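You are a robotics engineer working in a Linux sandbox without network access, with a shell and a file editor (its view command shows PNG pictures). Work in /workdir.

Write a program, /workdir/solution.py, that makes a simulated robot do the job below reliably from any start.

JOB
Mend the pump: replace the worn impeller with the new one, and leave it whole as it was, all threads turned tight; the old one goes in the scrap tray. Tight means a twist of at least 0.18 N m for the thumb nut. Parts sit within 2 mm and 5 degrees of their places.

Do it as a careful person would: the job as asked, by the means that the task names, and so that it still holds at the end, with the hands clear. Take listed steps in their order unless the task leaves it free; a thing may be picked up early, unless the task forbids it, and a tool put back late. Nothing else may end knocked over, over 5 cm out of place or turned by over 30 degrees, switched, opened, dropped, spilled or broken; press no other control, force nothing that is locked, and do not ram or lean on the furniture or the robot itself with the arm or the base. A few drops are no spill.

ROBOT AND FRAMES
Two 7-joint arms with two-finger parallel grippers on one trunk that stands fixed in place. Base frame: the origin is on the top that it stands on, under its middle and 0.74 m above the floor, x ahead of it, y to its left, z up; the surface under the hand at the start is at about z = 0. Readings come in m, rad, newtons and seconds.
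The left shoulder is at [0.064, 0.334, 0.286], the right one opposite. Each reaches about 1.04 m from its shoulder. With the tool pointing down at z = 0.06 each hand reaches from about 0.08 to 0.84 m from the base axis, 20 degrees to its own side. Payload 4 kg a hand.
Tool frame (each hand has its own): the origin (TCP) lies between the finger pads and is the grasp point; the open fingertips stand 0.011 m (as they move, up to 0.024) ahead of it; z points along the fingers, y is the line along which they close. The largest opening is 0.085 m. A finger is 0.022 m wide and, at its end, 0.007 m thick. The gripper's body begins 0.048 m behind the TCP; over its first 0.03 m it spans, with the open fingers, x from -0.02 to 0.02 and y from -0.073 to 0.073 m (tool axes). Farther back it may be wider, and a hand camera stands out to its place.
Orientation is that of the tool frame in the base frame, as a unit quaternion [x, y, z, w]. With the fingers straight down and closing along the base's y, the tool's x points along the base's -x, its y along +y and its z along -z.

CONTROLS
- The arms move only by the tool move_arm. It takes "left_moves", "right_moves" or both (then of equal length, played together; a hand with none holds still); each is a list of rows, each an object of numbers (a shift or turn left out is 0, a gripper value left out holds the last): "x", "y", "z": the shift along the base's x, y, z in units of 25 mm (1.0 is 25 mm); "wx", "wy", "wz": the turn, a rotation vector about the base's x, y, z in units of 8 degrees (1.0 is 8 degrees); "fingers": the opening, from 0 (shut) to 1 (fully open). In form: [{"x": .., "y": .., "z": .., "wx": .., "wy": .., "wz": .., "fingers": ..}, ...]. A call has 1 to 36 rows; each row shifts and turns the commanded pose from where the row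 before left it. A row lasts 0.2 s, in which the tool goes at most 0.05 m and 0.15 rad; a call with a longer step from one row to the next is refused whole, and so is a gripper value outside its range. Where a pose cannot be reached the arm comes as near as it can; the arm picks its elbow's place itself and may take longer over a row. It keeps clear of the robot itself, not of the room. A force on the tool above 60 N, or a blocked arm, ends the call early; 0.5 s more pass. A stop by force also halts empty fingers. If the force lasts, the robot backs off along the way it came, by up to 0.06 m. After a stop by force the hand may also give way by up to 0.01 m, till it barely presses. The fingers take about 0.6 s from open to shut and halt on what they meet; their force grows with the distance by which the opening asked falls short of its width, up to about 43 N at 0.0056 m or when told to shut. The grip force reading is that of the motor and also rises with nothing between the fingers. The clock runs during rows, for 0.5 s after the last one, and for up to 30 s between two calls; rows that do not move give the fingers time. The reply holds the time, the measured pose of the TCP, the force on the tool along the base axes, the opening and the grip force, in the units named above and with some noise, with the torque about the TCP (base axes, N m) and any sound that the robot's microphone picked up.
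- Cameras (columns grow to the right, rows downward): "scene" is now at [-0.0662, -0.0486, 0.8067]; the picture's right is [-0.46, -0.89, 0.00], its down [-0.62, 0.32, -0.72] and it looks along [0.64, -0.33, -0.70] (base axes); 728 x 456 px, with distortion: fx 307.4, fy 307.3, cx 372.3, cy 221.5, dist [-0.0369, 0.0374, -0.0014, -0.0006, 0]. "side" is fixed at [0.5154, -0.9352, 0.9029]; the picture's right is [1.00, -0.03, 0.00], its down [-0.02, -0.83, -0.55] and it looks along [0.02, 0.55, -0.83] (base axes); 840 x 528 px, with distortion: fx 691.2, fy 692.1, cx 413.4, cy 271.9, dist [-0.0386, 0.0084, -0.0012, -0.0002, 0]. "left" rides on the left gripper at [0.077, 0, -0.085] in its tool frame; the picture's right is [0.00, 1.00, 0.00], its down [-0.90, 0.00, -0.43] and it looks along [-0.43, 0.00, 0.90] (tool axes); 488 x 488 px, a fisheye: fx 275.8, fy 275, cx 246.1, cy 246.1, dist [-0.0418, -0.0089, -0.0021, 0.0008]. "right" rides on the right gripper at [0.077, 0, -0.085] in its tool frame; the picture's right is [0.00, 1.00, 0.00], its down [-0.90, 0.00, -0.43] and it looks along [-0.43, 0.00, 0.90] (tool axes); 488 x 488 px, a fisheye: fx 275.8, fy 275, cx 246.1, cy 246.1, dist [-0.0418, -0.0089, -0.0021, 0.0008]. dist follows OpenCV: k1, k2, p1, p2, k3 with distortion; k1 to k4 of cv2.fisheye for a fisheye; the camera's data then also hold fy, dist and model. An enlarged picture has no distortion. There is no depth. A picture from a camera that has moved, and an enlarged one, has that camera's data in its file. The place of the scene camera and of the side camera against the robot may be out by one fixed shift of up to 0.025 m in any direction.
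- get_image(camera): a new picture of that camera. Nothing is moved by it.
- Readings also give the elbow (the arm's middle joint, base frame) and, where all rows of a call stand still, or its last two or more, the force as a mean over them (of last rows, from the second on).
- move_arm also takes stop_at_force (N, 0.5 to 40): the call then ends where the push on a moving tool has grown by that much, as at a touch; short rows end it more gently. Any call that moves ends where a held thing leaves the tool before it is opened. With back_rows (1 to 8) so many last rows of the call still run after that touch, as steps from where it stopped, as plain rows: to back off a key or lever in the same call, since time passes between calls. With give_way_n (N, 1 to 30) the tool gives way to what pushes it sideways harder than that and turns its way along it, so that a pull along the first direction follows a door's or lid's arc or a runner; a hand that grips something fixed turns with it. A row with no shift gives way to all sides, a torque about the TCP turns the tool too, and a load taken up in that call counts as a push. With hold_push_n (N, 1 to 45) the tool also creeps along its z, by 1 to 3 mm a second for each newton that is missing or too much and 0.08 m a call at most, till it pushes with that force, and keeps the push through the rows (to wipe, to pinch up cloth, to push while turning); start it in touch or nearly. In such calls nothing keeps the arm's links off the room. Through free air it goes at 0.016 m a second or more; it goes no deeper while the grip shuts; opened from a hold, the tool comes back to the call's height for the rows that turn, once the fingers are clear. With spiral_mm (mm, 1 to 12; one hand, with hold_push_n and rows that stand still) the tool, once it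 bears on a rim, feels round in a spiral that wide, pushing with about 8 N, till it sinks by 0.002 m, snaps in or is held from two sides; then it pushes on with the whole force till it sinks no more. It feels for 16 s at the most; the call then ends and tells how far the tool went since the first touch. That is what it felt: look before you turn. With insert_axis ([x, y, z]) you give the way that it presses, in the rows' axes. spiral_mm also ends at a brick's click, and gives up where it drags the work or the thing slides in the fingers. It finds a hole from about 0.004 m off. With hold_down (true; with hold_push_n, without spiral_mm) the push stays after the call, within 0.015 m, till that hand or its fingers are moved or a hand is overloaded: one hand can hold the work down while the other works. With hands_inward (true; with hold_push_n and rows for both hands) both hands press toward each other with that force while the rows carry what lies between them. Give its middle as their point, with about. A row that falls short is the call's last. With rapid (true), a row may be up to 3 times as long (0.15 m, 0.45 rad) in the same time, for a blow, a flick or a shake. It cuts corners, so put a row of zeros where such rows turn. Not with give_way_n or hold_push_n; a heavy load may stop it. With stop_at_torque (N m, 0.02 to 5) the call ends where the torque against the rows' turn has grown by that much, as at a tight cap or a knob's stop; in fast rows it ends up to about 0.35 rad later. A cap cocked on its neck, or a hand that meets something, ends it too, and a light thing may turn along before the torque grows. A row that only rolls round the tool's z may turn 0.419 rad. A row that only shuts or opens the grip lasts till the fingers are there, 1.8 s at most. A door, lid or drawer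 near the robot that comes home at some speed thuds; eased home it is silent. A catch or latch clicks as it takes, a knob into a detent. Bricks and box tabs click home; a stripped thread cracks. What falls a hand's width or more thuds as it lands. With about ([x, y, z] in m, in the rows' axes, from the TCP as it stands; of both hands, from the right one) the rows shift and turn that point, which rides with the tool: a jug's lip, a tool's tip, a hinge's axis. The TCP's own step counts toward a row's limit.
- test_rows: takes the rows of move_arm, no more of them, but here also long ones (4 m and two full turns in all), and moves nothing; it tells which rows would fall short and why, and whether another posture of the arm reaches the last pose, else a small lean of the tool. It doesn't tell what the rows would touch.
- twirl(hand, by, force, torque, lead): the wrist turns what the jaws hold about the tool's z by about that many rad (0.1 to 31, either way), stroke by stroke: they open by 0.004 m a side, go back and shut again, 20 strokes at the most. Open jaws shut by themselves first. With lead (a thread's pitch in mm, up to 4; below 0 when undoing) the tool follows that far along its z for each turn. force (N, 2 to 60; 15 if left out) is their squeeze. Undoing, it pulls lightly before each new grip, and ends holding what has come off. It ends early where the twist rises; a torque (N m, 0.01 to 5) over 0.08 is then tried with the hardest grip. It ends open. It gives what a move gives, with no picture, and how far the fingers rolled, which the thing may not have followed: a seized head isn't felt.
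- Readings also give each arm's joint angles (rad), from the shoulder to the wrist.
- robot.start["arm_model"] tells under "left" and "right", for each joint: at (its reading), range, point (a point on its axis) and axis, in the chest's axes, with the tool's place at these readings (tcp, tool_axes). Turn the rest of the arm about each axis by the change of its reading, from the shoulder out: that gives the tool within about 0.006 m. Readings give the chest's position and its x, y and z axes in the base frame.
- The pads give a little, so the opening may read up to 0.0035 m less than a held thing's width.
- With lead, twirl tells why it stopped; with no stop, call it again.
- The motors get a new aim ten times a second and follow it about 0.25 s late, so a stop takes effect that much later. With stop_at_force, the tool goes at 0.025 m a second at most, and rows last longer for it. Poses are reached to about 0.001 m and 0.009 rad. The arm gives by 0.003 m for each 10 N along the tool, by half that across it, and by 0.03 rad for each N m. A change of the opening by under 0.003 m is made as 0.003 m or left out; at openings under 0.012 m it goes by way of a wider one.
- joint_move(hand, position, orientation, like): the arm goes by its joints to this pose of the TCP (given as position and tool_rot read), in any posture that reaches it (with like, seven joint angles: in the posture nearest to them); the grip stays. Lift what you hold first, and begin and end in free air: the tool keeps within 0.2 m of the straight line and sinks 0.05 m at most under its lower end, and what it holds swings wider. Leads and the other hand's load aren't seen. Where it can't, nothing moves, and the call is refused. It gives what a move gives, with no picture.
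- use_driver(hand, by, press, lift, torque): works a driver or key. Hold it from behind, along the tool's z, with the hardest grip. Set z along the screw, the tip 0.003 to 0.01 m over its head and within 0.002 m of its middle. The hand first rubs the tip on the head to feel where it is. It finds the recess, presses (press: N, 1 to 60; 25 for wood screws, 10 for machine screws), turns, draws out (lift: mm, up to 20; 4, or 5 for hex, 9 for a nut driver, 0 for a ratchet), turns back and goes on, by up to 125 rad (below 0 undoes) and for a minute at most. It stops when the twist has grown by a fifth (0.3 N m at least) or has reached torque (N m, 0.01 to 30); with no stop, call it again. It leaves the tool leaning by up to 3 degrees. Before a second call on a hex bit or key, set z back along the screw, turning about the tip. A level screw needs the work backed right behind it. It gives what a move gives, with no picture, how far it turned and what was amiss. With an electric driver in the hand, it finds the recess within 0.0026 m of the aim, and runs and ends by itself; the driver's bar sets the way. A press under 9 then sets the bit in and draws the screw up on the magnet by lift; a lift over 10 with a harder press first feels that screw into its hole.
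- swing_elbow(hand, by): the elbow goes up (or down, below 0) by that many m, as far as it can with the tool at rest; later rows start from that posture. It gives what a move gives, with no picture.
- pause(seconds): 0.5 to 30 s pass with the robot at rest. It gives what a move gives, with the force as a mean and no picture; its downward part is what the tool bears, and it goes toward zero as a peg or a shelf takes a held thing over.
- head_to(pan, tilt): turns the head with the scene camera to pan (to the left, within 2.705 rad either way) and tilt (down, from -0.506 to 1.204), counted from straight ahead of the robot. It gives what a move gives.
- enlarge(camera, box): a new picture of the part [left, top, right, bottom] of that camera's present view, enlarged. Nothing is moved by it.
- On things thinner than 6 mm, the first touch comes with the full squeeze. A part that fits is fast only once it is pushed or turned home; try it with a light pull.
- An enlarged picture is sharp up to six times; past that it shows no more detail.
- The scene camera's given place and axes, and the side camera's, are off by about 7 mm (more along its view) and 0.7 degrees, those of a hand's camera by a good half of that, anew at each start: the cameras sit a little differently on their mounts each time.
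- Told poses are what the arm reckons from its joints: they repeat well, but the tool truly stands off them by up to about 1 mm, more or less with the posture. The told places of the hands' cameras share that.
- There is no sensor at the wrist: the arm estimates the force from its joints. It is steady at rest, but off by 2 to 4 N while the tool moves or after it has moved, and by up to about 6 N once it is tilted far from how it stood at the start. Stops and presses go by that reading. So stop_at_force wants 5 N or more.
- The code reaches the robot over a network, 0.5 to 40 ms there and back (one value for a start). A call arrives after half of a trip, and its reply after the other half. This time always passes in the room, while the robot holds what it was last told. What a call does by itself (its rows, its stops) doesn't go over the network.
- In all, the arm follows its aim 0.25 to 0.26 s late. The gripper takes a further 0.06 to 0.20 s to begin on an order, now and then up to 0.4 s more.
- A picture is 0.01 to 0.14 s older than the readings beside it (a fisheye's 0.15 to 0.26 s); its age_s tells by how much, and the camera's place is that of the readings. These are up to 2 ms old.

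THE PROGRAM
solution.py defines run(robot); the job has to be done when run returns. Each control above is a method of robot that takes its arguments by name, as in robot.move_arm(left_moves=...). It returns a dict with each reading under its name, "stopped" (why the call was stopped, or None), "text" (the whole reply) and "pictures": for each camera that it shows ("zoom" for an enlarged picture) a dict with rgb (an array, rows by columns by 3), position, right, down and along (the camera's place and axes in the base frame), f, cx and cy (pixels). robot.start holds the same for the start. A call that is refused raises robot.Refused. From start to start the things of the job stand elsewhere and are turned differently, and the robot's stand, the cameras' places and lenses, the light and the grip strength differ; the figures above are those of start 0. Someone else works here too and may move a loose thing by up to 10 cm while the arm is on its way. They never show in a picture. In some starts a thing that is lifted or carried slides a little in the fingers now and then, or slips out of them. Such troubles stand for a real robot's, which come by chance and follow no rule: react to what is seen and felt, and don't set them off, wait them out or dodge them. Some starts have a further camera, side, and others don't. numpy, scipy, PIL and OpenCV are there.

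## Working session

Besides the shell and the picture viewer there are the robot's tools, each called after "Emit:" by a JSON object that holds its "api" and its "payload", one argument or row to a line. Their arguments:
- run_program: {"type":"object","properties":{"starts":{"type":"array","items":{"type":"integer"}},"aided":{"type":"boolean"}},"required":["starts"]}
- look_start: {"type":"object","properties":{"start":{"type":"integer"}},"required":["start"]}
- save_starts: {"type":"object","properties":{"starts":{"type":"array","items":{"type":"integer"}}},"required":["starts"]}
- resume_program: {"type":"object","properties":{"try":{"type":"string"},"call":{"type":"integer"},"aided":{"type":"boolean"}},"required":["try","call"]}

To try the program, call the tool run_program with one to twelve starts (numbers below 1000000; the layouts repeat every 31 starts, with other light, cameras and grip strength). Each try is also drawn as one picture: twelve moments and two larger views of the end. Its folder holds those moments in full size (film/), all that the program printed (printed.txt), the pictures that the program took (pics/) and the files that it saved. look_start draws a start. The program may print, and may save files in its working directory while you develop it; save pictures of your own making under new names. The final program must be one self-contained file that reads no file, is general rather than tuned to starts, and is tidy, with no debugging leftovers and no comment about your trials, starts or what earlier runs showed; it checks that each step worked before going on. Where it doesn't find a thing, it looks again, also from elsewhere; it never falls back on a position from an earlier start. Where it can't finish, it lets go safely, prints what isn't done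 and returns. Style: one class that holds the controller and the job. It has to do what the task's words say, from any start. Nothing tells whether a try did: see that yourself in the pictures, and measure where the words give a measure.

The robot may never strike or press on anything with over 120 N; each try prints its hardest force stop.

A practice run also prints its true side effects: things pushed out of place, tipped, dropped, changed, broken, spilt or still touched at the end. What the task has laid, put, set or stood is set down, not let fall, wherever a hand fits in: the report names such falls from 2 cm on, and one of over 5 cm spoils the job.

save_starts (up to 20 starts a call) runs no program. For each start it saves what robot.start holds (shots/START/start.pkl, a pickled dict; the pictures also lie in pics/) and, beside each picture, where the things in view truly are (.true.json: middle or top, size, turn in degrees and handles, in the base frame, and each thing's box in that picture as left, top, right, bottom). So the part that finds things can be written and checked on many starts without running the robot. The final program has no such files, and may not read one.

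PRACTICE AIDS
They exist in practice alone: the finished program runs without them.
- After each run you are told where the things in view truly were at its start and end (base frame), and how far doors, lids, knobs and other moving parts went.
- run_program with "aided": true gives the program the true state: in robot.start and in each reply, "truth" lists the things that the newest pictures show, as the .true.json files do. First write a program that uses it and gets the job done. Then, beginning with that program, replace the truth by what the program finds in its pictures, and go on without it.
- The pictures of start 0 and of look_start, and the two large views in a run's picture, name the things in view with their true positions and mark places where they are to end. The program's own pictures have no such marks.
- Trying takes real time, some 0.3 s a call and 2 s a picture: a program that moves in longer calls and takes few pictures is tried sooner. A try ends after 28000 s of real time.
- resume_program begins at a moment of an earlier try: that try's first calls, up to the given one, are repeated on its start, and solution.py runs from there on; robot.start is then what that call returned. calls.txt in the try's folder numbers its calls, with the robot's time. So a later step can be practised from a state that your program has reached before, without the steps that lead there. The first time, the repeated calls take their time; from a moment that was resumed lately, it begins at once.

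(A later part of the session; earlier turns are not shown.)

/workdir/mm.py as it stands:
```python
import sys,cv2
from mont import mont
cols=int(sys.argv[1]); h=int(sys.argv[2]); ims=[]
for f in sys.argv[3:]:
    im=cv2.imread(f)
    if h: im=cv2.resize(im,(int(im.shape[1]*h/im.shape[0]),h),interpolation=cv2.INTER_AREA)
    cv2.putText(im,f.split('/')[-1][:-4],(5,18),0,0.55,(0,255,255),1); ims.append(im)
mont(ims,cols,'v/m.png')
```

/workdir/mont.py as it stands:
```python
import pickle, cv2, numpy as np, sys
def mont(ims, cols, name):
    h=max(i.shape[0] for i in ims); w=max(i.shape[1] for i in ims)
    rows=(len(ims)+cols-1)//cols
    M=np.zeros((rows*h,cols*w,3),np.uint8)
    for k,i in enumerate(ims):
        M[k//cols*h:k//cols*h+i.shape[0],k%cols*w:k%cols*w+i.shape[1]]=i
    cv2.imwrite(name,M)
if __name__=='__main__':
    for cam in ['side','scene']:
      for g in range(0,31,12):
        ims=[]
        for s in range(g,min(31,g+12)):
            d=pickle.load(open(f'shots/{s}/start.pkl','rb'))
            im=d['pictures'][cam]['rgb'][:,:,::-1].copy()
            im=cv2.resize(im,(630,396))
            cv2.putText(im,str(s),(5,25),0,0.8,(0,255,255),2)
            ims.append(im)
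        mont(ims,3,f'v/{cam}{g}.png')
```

```bash
cd /workdir && md5sum solution.py final_solution_v3.py && for r in runs/064_*; do echo -n "$r printed:$(wc -c < $r/printed.txt) wide:$(grep -c get_image $r/calls.txt) tests:$(grep -c test_rows $r/calls.txt) zooms:$(grep -c enlarge $r/calls.txt)"; echo; done; for s in 114724 108519; do grep -n "get_image\|enlarge\|test_rows" runs/064_start$s/calls.txt | awk '{printf "%s:%s ", $1,substr($4,1,3)}' | sed 's/[0-9]*:\([0-9]*:\)/\1/g'; echo; ls runs/064_start$s/pics | grep png | sed 's/.png//; s/_zoom/z/' | tr '\n' ' '; echo; done; cat probe.py
```

```text
4f4da97ff5e0094a4bb9cc85c99c889d  solution.py
4f4da97ff5e0094a4bb9cc85c99c889d  final_solution_v3.py
runs/064_start102317 printed:0 wide:9 tests:3 zooms:39
runs/064_start105418 printed:0 wide:9 tests:3 zooms:39
runs/064_start108519 printed:0 wide:10 tests:3 zooms:43
runs/064_start111620 printed:0 wide:9 tests:3 zooms:39
runs/064_start114724 printed:0 wide:11 tests:5 zooms:50
runs/064_start117825 printed:0 wide:9 tests:3 zooms:39
runs/064_start120909 printed:0 wide:9 tests:3 zooms:39
runs/064_start124002 printed:0 wide:9 tests:3 zooms:39
runs/064_start127107 printed:0 wide:9 tests:3 zooms:39
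runs/064_start130216 printed:0 wide:9 tests:3 zooms:39
runs/064_start96114 printed:0 wide:9 tests:3 zooms:39
runs/064_start99215 printed:0 wide:9 tests:3 zooms:39
2:get 4:get 9:enl 11:get 15:enl 17:get 21:enl 23:get 27:enl 29:get 38:enl 125:tes 130:enl 132:get 138:enl 145:enl 232:tes 237:enl 239:get 245:enl 252:enl 262:tes 267:enl 269:get 275:enl 281:enl 298:enl 300:enl 306:enl 312:enl 322:enl 324:enl 346:enl 354:enl 364:enl 370:enl 380:enl 382:enl 393:enl 399:enl 410:enl 414:get 416:enl 418:enl 424:enl 426:enl 427:tes 437:tes 442:enl 450:get 452:enl 454:enl 460:enl 470:enl 472:enl 558:enl 566:enl 576:enl 578:enl 664:enl 673:enl 676:enl 682:enl 691:enl 694:enl 700:enl 
000_left 000_right 000_scene 000_side 002_right 005_left 011z 014_right 018z 020_right 025z 027_right 032z 034_right 046z 155z 157_right 164z 172z 273z 275_right 282z 289z 305z 307_right 314z 320z 338z 340z 346z 353z 363z 365z 388z 396z 407z 413z 424z 426z 437z 443z 455z 459_right 461z 463z 469z 472z 488z 497_right 499z 501z 507z 517z 519z 609z 617z 628z 630z 719z 728z 731z 737z 746z 749z 755z 
2:get 4:get 9:enl 11:get 15:enl 17:get 21:enl 23:get 27:enl 29:get 38:enl 125:tes 130:enl 132:get 138:enl 145:enl 232:tes 237:enl 239:get 245:enl 252:enl 262:tes 267:enl 269:get 275:enl 281:enl 298:enl 300:enl 306:enl 312:enl 322:enl 324:enl 344:enl 350:enl 356:get 358:enl 364:enl 374:enl 376:enl 387:enl 393:enl 403:enl 405:enl 491:enl 498:enl 508:enl 510:enl 596:enl 606:enl 609:enl 615:enl 622:enl 625:enl 631:enl 634:enl 640:enl 
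000_left 000_right 000_scene 000_side 002_right 005_left 011z 014_right 018z 020_right 025z 027_right 032z 034_right 046z 156z 158_right 165z 173z 274z 276_right 282z 290z 306z 308_right 314z 321z 338z 340z 347z 353z 363z 366z 386z 393z 399_right 402z 408z 418z 420z 432z 438z 448z 450z 540z 547z 558z 560z 649z 659z 663z 669z 676z 679z 685z 688z 694z 
import numpy as np


def run(robot):
    s = robot.pause(seconds=0.5)
    hand = "left" if s["left_position"][1] > 0.4 and s["left_position"][2] < 0.3 else "right"
    move = lambda rows, **k: robot.move_arm(**{hand + "_moves": rows}, **k)
    along = np.array([-0.07071, -0.07071] if hand == "left" else [-0.07071, 0.07071])
    OPEN, SHUT = [{"fingers": 0.036 / 0.085}], [{"fingers": 0}]

    def angle():
        s = robot.get_image(camera=hand)
        at = np.array(robot.pause(seconds=0.5)[hand + "_position"][:2])
        truth = s["truth"]["things"] if isinstance(s["truth"], dict) else s["truth"]
        nuts = [t for t in truth if "nut" in str(t.get("name"))]
        return min(nuts, key=lambda t: np.linalg.norm(np.array(t["centre"][:2]) - at))["yaw"]

    print("free air stops:", [bool(move([{"wz": way / 8}] * 30, stop_at_torque=0.18)["stopped"]) for way in (-1, 1)])
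    for nut in ("second", "first"):
        move([{"z": -0.14 / 0.025 / 28}] * 28)
        end = angle()
        short = lambda: round((angle() - end + 180) % 360 - 180)
        move(SHUT)
        move([{"wz": 3 / 8}] * 30)
        move(OPEN)
        seen = [("loosened", short())]
        for torque in (0.12, 0.18, 0.25, 0.32, 0.4):
            for _ in range(4):
                move(SHUT)
                robot.pause(seconds=2)
                stopped = move([{"wz": -1 / 8}] * 30, stop_at_torque=torque)["stopped"]
                move(OPEN)
                seen.append((torque, "stop" if stopped else "ran", short()))
                if stopped or seen[-1][2] < 5:
                    break
        print(nut, "degrees short of where the program left it:", seen)
        move([{"z": 0.14 / 0.025 / 10}] * 10)
        if nut == "second":
            move([{"x": along[0] / 0.025 / 8, "y": along[1] / 0.025 / 8}] * 8)
```

View /workdir/runs/064_start114724/film.png

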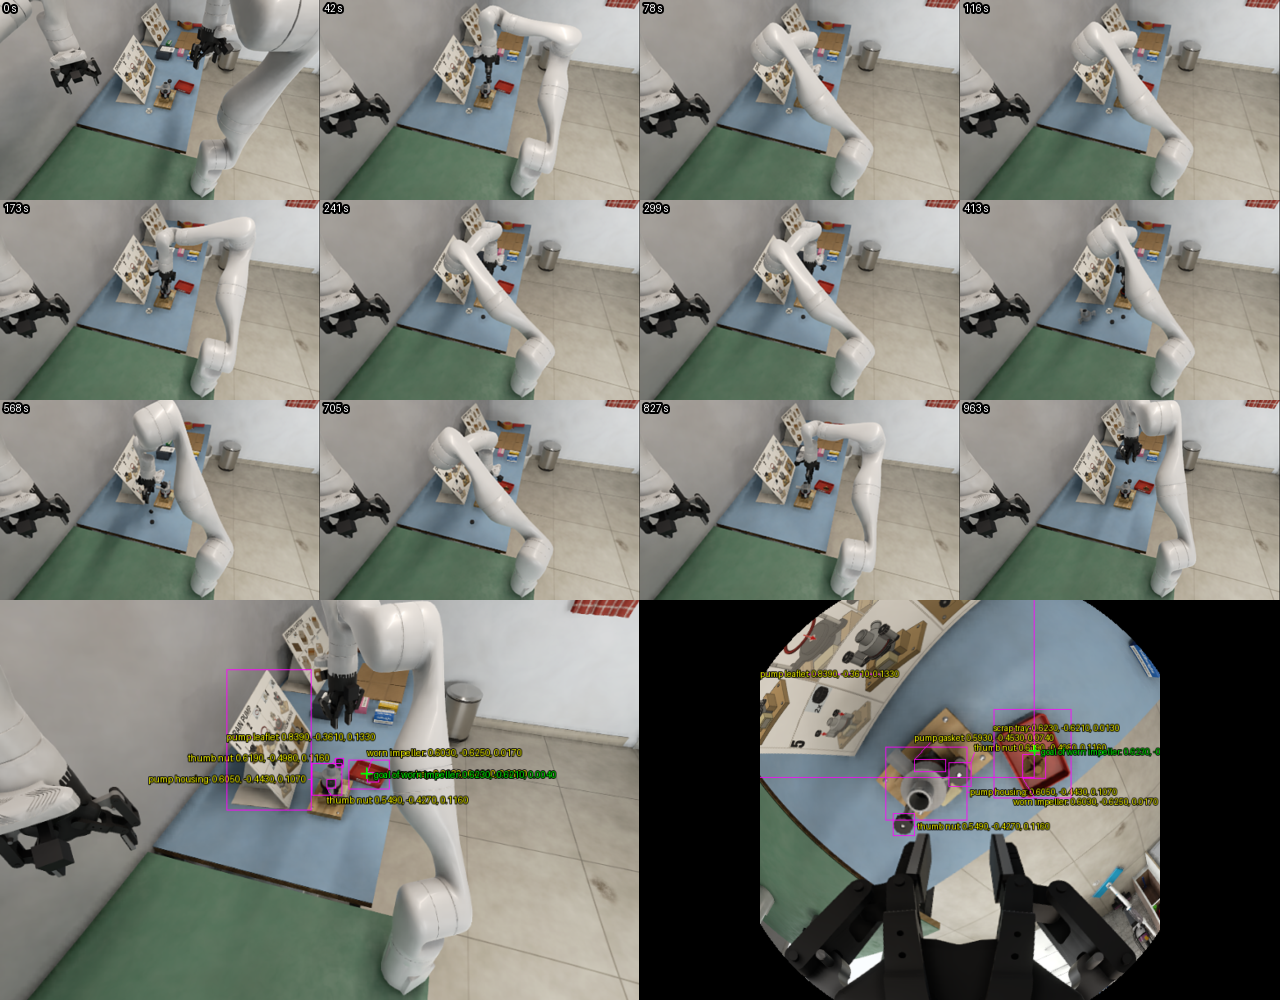

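```bash
cd /workdir && A=runs/064_start114724/pics; B=runs/064_start108519/pics; python3 mm.py 4 310 $A/388_zoom.png $A/396_zoom.png $A/443_zoom.png $A/455_zoom.png $A/469_zoom.png $A/488_zoom.png $A/499_zoom.png $A/501_zoom.png $B/386_zoom.png $B/393_zoom.png $B/399_right.png $B/402_zoom.png; sed -n '346,364p;399,410p' runs/064_start114724/calls.txt | awk '{printf "%s@%s:%s ",$1,$2,substr($4,1,4)}'; echo; sed -n '344,358p' runs/064_start108519/calls.txt | awk '{printf "%s@%s:%s ",$1,$2,substr($4,1,4)}'
```

```text
346@469.4:enla 347@470.5:move 348@471.6:move 349@473.9:move 350@476.5:swin 351@477.6:move 352@478.6:move 353@479.6:paus 354@479.6:enla 355@480.6:move 356@481.8:move 357@483.8:move 358@484.9:move 359@485.8:move 360@487.0:move 361@488.1:move 362@489.1:move 363@490.1:paus 364@490.1:enla 399@535.0:enla 400@536.1:move 401@536.9:move 402@538.4:move 403@539.3:move 404@540.3:move 405@542.4:move 406@543.9:move 407@545.0:move 408@546.0:move 409@547.0:paus 410@547.1:enla 
344@454.7:enla 345@455.7:move 346@457.6:move 347@458.7:move 348@459.9:move 349@460.9:paus 350@460.9:enla 351@476.6:move 352@478.1:move 353@478.8:move 354@479.9:move 355@480.9:paus 356@480.9:get_ 357@491.1:paus 358@491.1:enla 
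```

View /workdir/v/m.png

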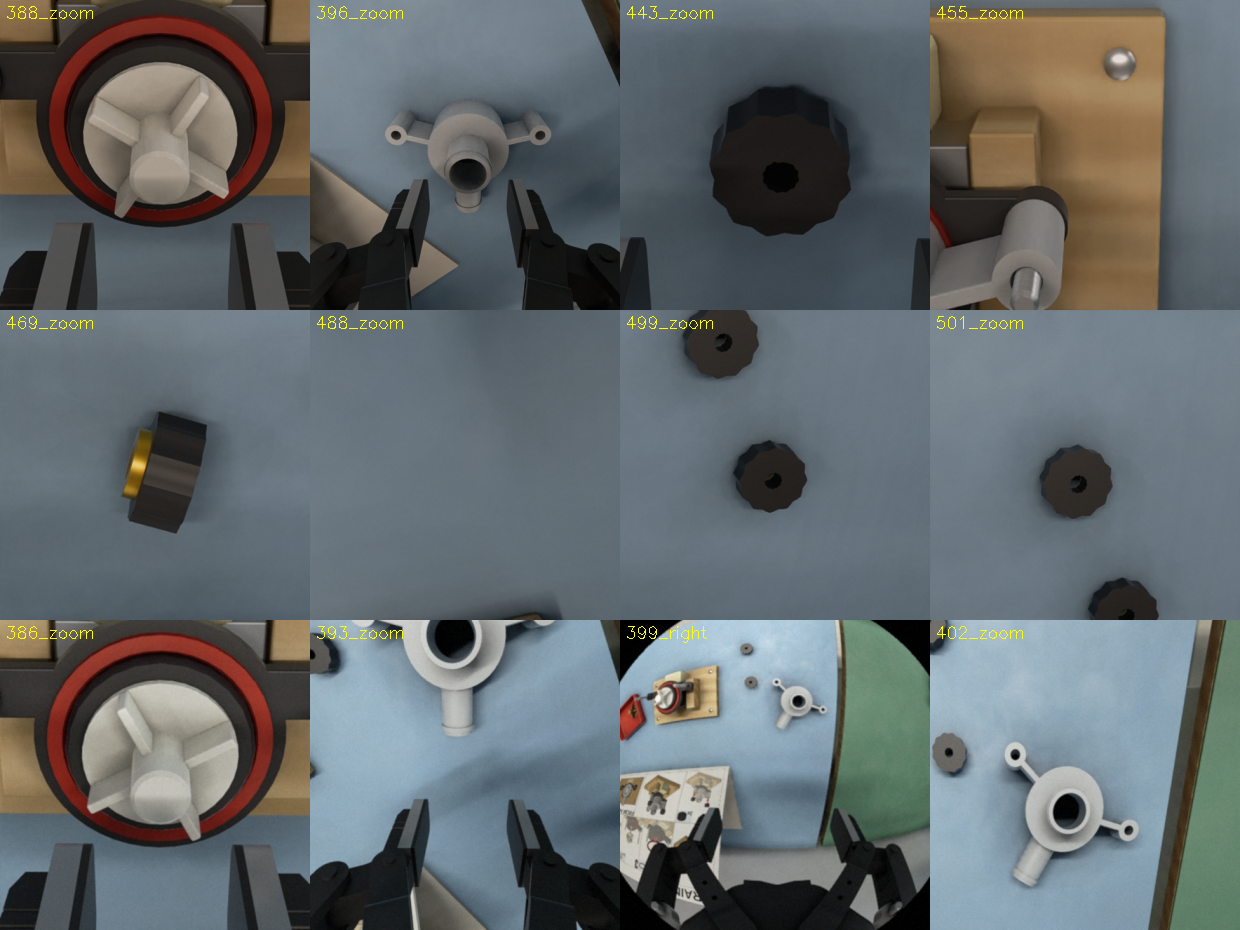

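```bash
cd /workdir && cp probe.py solution.py && A=runs/064_start114724/pics; python3 mm.py 3 300 $A/396_zoom.png $A/407_zoom.png $A/413_zoom.png
```

```text
(no output)
```

Emit:
{"api": "resume_program", "payload": {
  "try": "064_start114724",
  "call": 703,
  "aided": true
}}

```text
start 114724: the program ran to its end; ended at 1145 s after 94 calls; force stops 0; side effects: none; picture: runs/065_start114724/film.png
truly, at the start (base frame, m): pump gasket middle [0.593, -0.453, 0.074], turned -45.0 degrees; pump housing middle [0.605, -0.442, 0.107], turned -45.0 degrees; new impeller middle [0.551, -0.313, 0.013], turned -167.0 degrees; thumb nut middle [0.549, -0.427, 0.116], turned -45.0 degrees; thumb nut middle [0.619, -0.498, 0.116], turned -45.0 degrees; scrap tray top [0.623, -0.621, 0.004], turned -147.0 degrees
truly, at the end (base frame, m): pump gasket middle [0.593, -0.453, 0.074], turned -45.0 degrees; pump housing middle [0.605, -0.443, 0.107], turned -45.0 degrees; new impeller middle [0.593, -0.453, 0.093], turned -167.0 degrees; thumb nut middle [0.549, -0.427, 0.116], turned 12.0 degrees; thumb nut middle [0.619, -0.498, 0.116], turned 97.0 degrees; worn impeller middle [0.603, -0.625, 0.017], turned -45.0 degrees; scrap tray top [0.623, -0.621, 0.004], turned -147.0 degrees; scrap tray middle [0.623, -0.621, 0.013], turned -147.0 degrees; pump leaflet middle [0.839, -0.361, 0.133], turned -37.0 degrees
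free air stops: [False, False]
second degrees short of where the program left it: [('loosened', 76), (0.12, 'ran', 47), (0.12, 'stop', 37), (0.18, 'stop', 29), (0.25, 'stop', 26), (0.32, 'stop', 21), (0.4, 'stop', 9)]
first degrees short of where the program left it: [('loosened', 90), (0.12, 'ran', 61), (0.12, 'stop', 37), (0.18, 'stop', 35), (0.25, 'stop', 19), (0.32, 'stop', 19), (0.4, 'stop', 13)]
```

Emit:
{"api": "resume_program", "payload": {
  "try": "064_start124002",
  "call": 603,
  "aided": true
}}

```text
start 124002: the program ran to its end; ended at 1021 s after 88 calls; force stops 0; side effects: none; picture: runs/066_start124002/film.png
truly, at the start (base frame, m): pump gasket middle [0.524, 0.523, 0.074], turned 45.0 degrees; pump housing middle [0.512, 0.534, 0.107], turned 45.0 degrees; new impeller middle [0.412, 0.385, 0.013], turned -32.0 degrees; thumb nut middle [0.498, 0.478, 0.116], turned 45.0 degrees; thumb nut middle [0.569, 0.549, 0.116], turned 45.0 degrees; scrap tray top [0.652, 0.659, 0.004], turned 37.0 degrees; pump leaflet middle [0.288, 0.644, 0.133], turned 49.0 degrees; scrap tray middle [0.652, 0.659, 0.013], turned 37.0 degrees
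truly, at the end (base frame, m): pump gasket middle [0.524, 0.523, 0.074], turned 45.0 degrees; pump housing middle [0.512, 0.535, 0.107], turned 45.0 degrees; new impeller middle [0.524, 0.523, 0.093], turned -32.0 degrees; thumb nut middle [0.498, 0.478, 0.116], turned 70.0 degrees; thumb nut middle [0.569, 0.549, 0.116], turned 39.0 degrees; worn impeller middle [0.629, 0.658, 0.017], turned 46.0 degrees; scrap tray top [0.652, 0.659, 0.004], turned 37.0 degrees; pump leaflet middle [0.288, 0.644, 0.133], turned 49.0 degrees; scrap tray middle [0.652, 0.659, 0.013], turned 37.0 degrees
free air stops: [False, False]
second degrees short of where the program left it: [('loosened', 77), (0.12, 'stop', 74), (0.18, 'ran', 44), (0.18, 'stop', 34), (0.25, 'stop', 14), (0.32, 'stop', 13), (0.4, 'stop', 9)]
first degrees short of where the program left it: [('loosened', 67), (0.12, 'stop', 41), (0.18, 'stop', 21), (0.25, 'stop', 18), (0.32, 'stop', 16), (0.4, 'stop', 12)]
```

```bash
cd /workdir && cp final_solution_v3.py solution.py && md5sum solution.py runs/064_start96114/solution.py
```

```text
4f4da97ff5e0094a4bb9cc85c99c889d  solution.py
4f4da97ff5e0094a4bb9cc85c99c889d  runs/064_start96114/solution.py
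```

View /workdir/v/m.png

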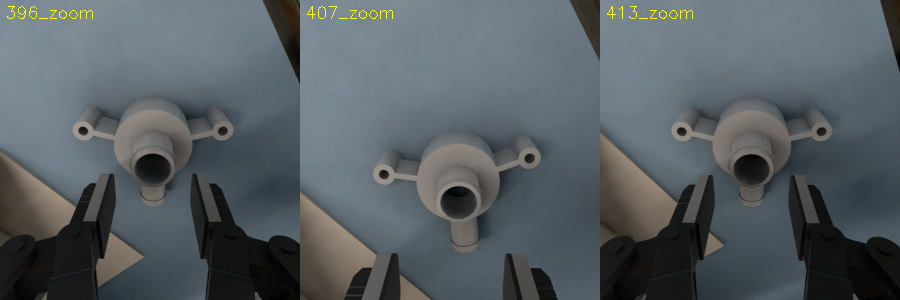

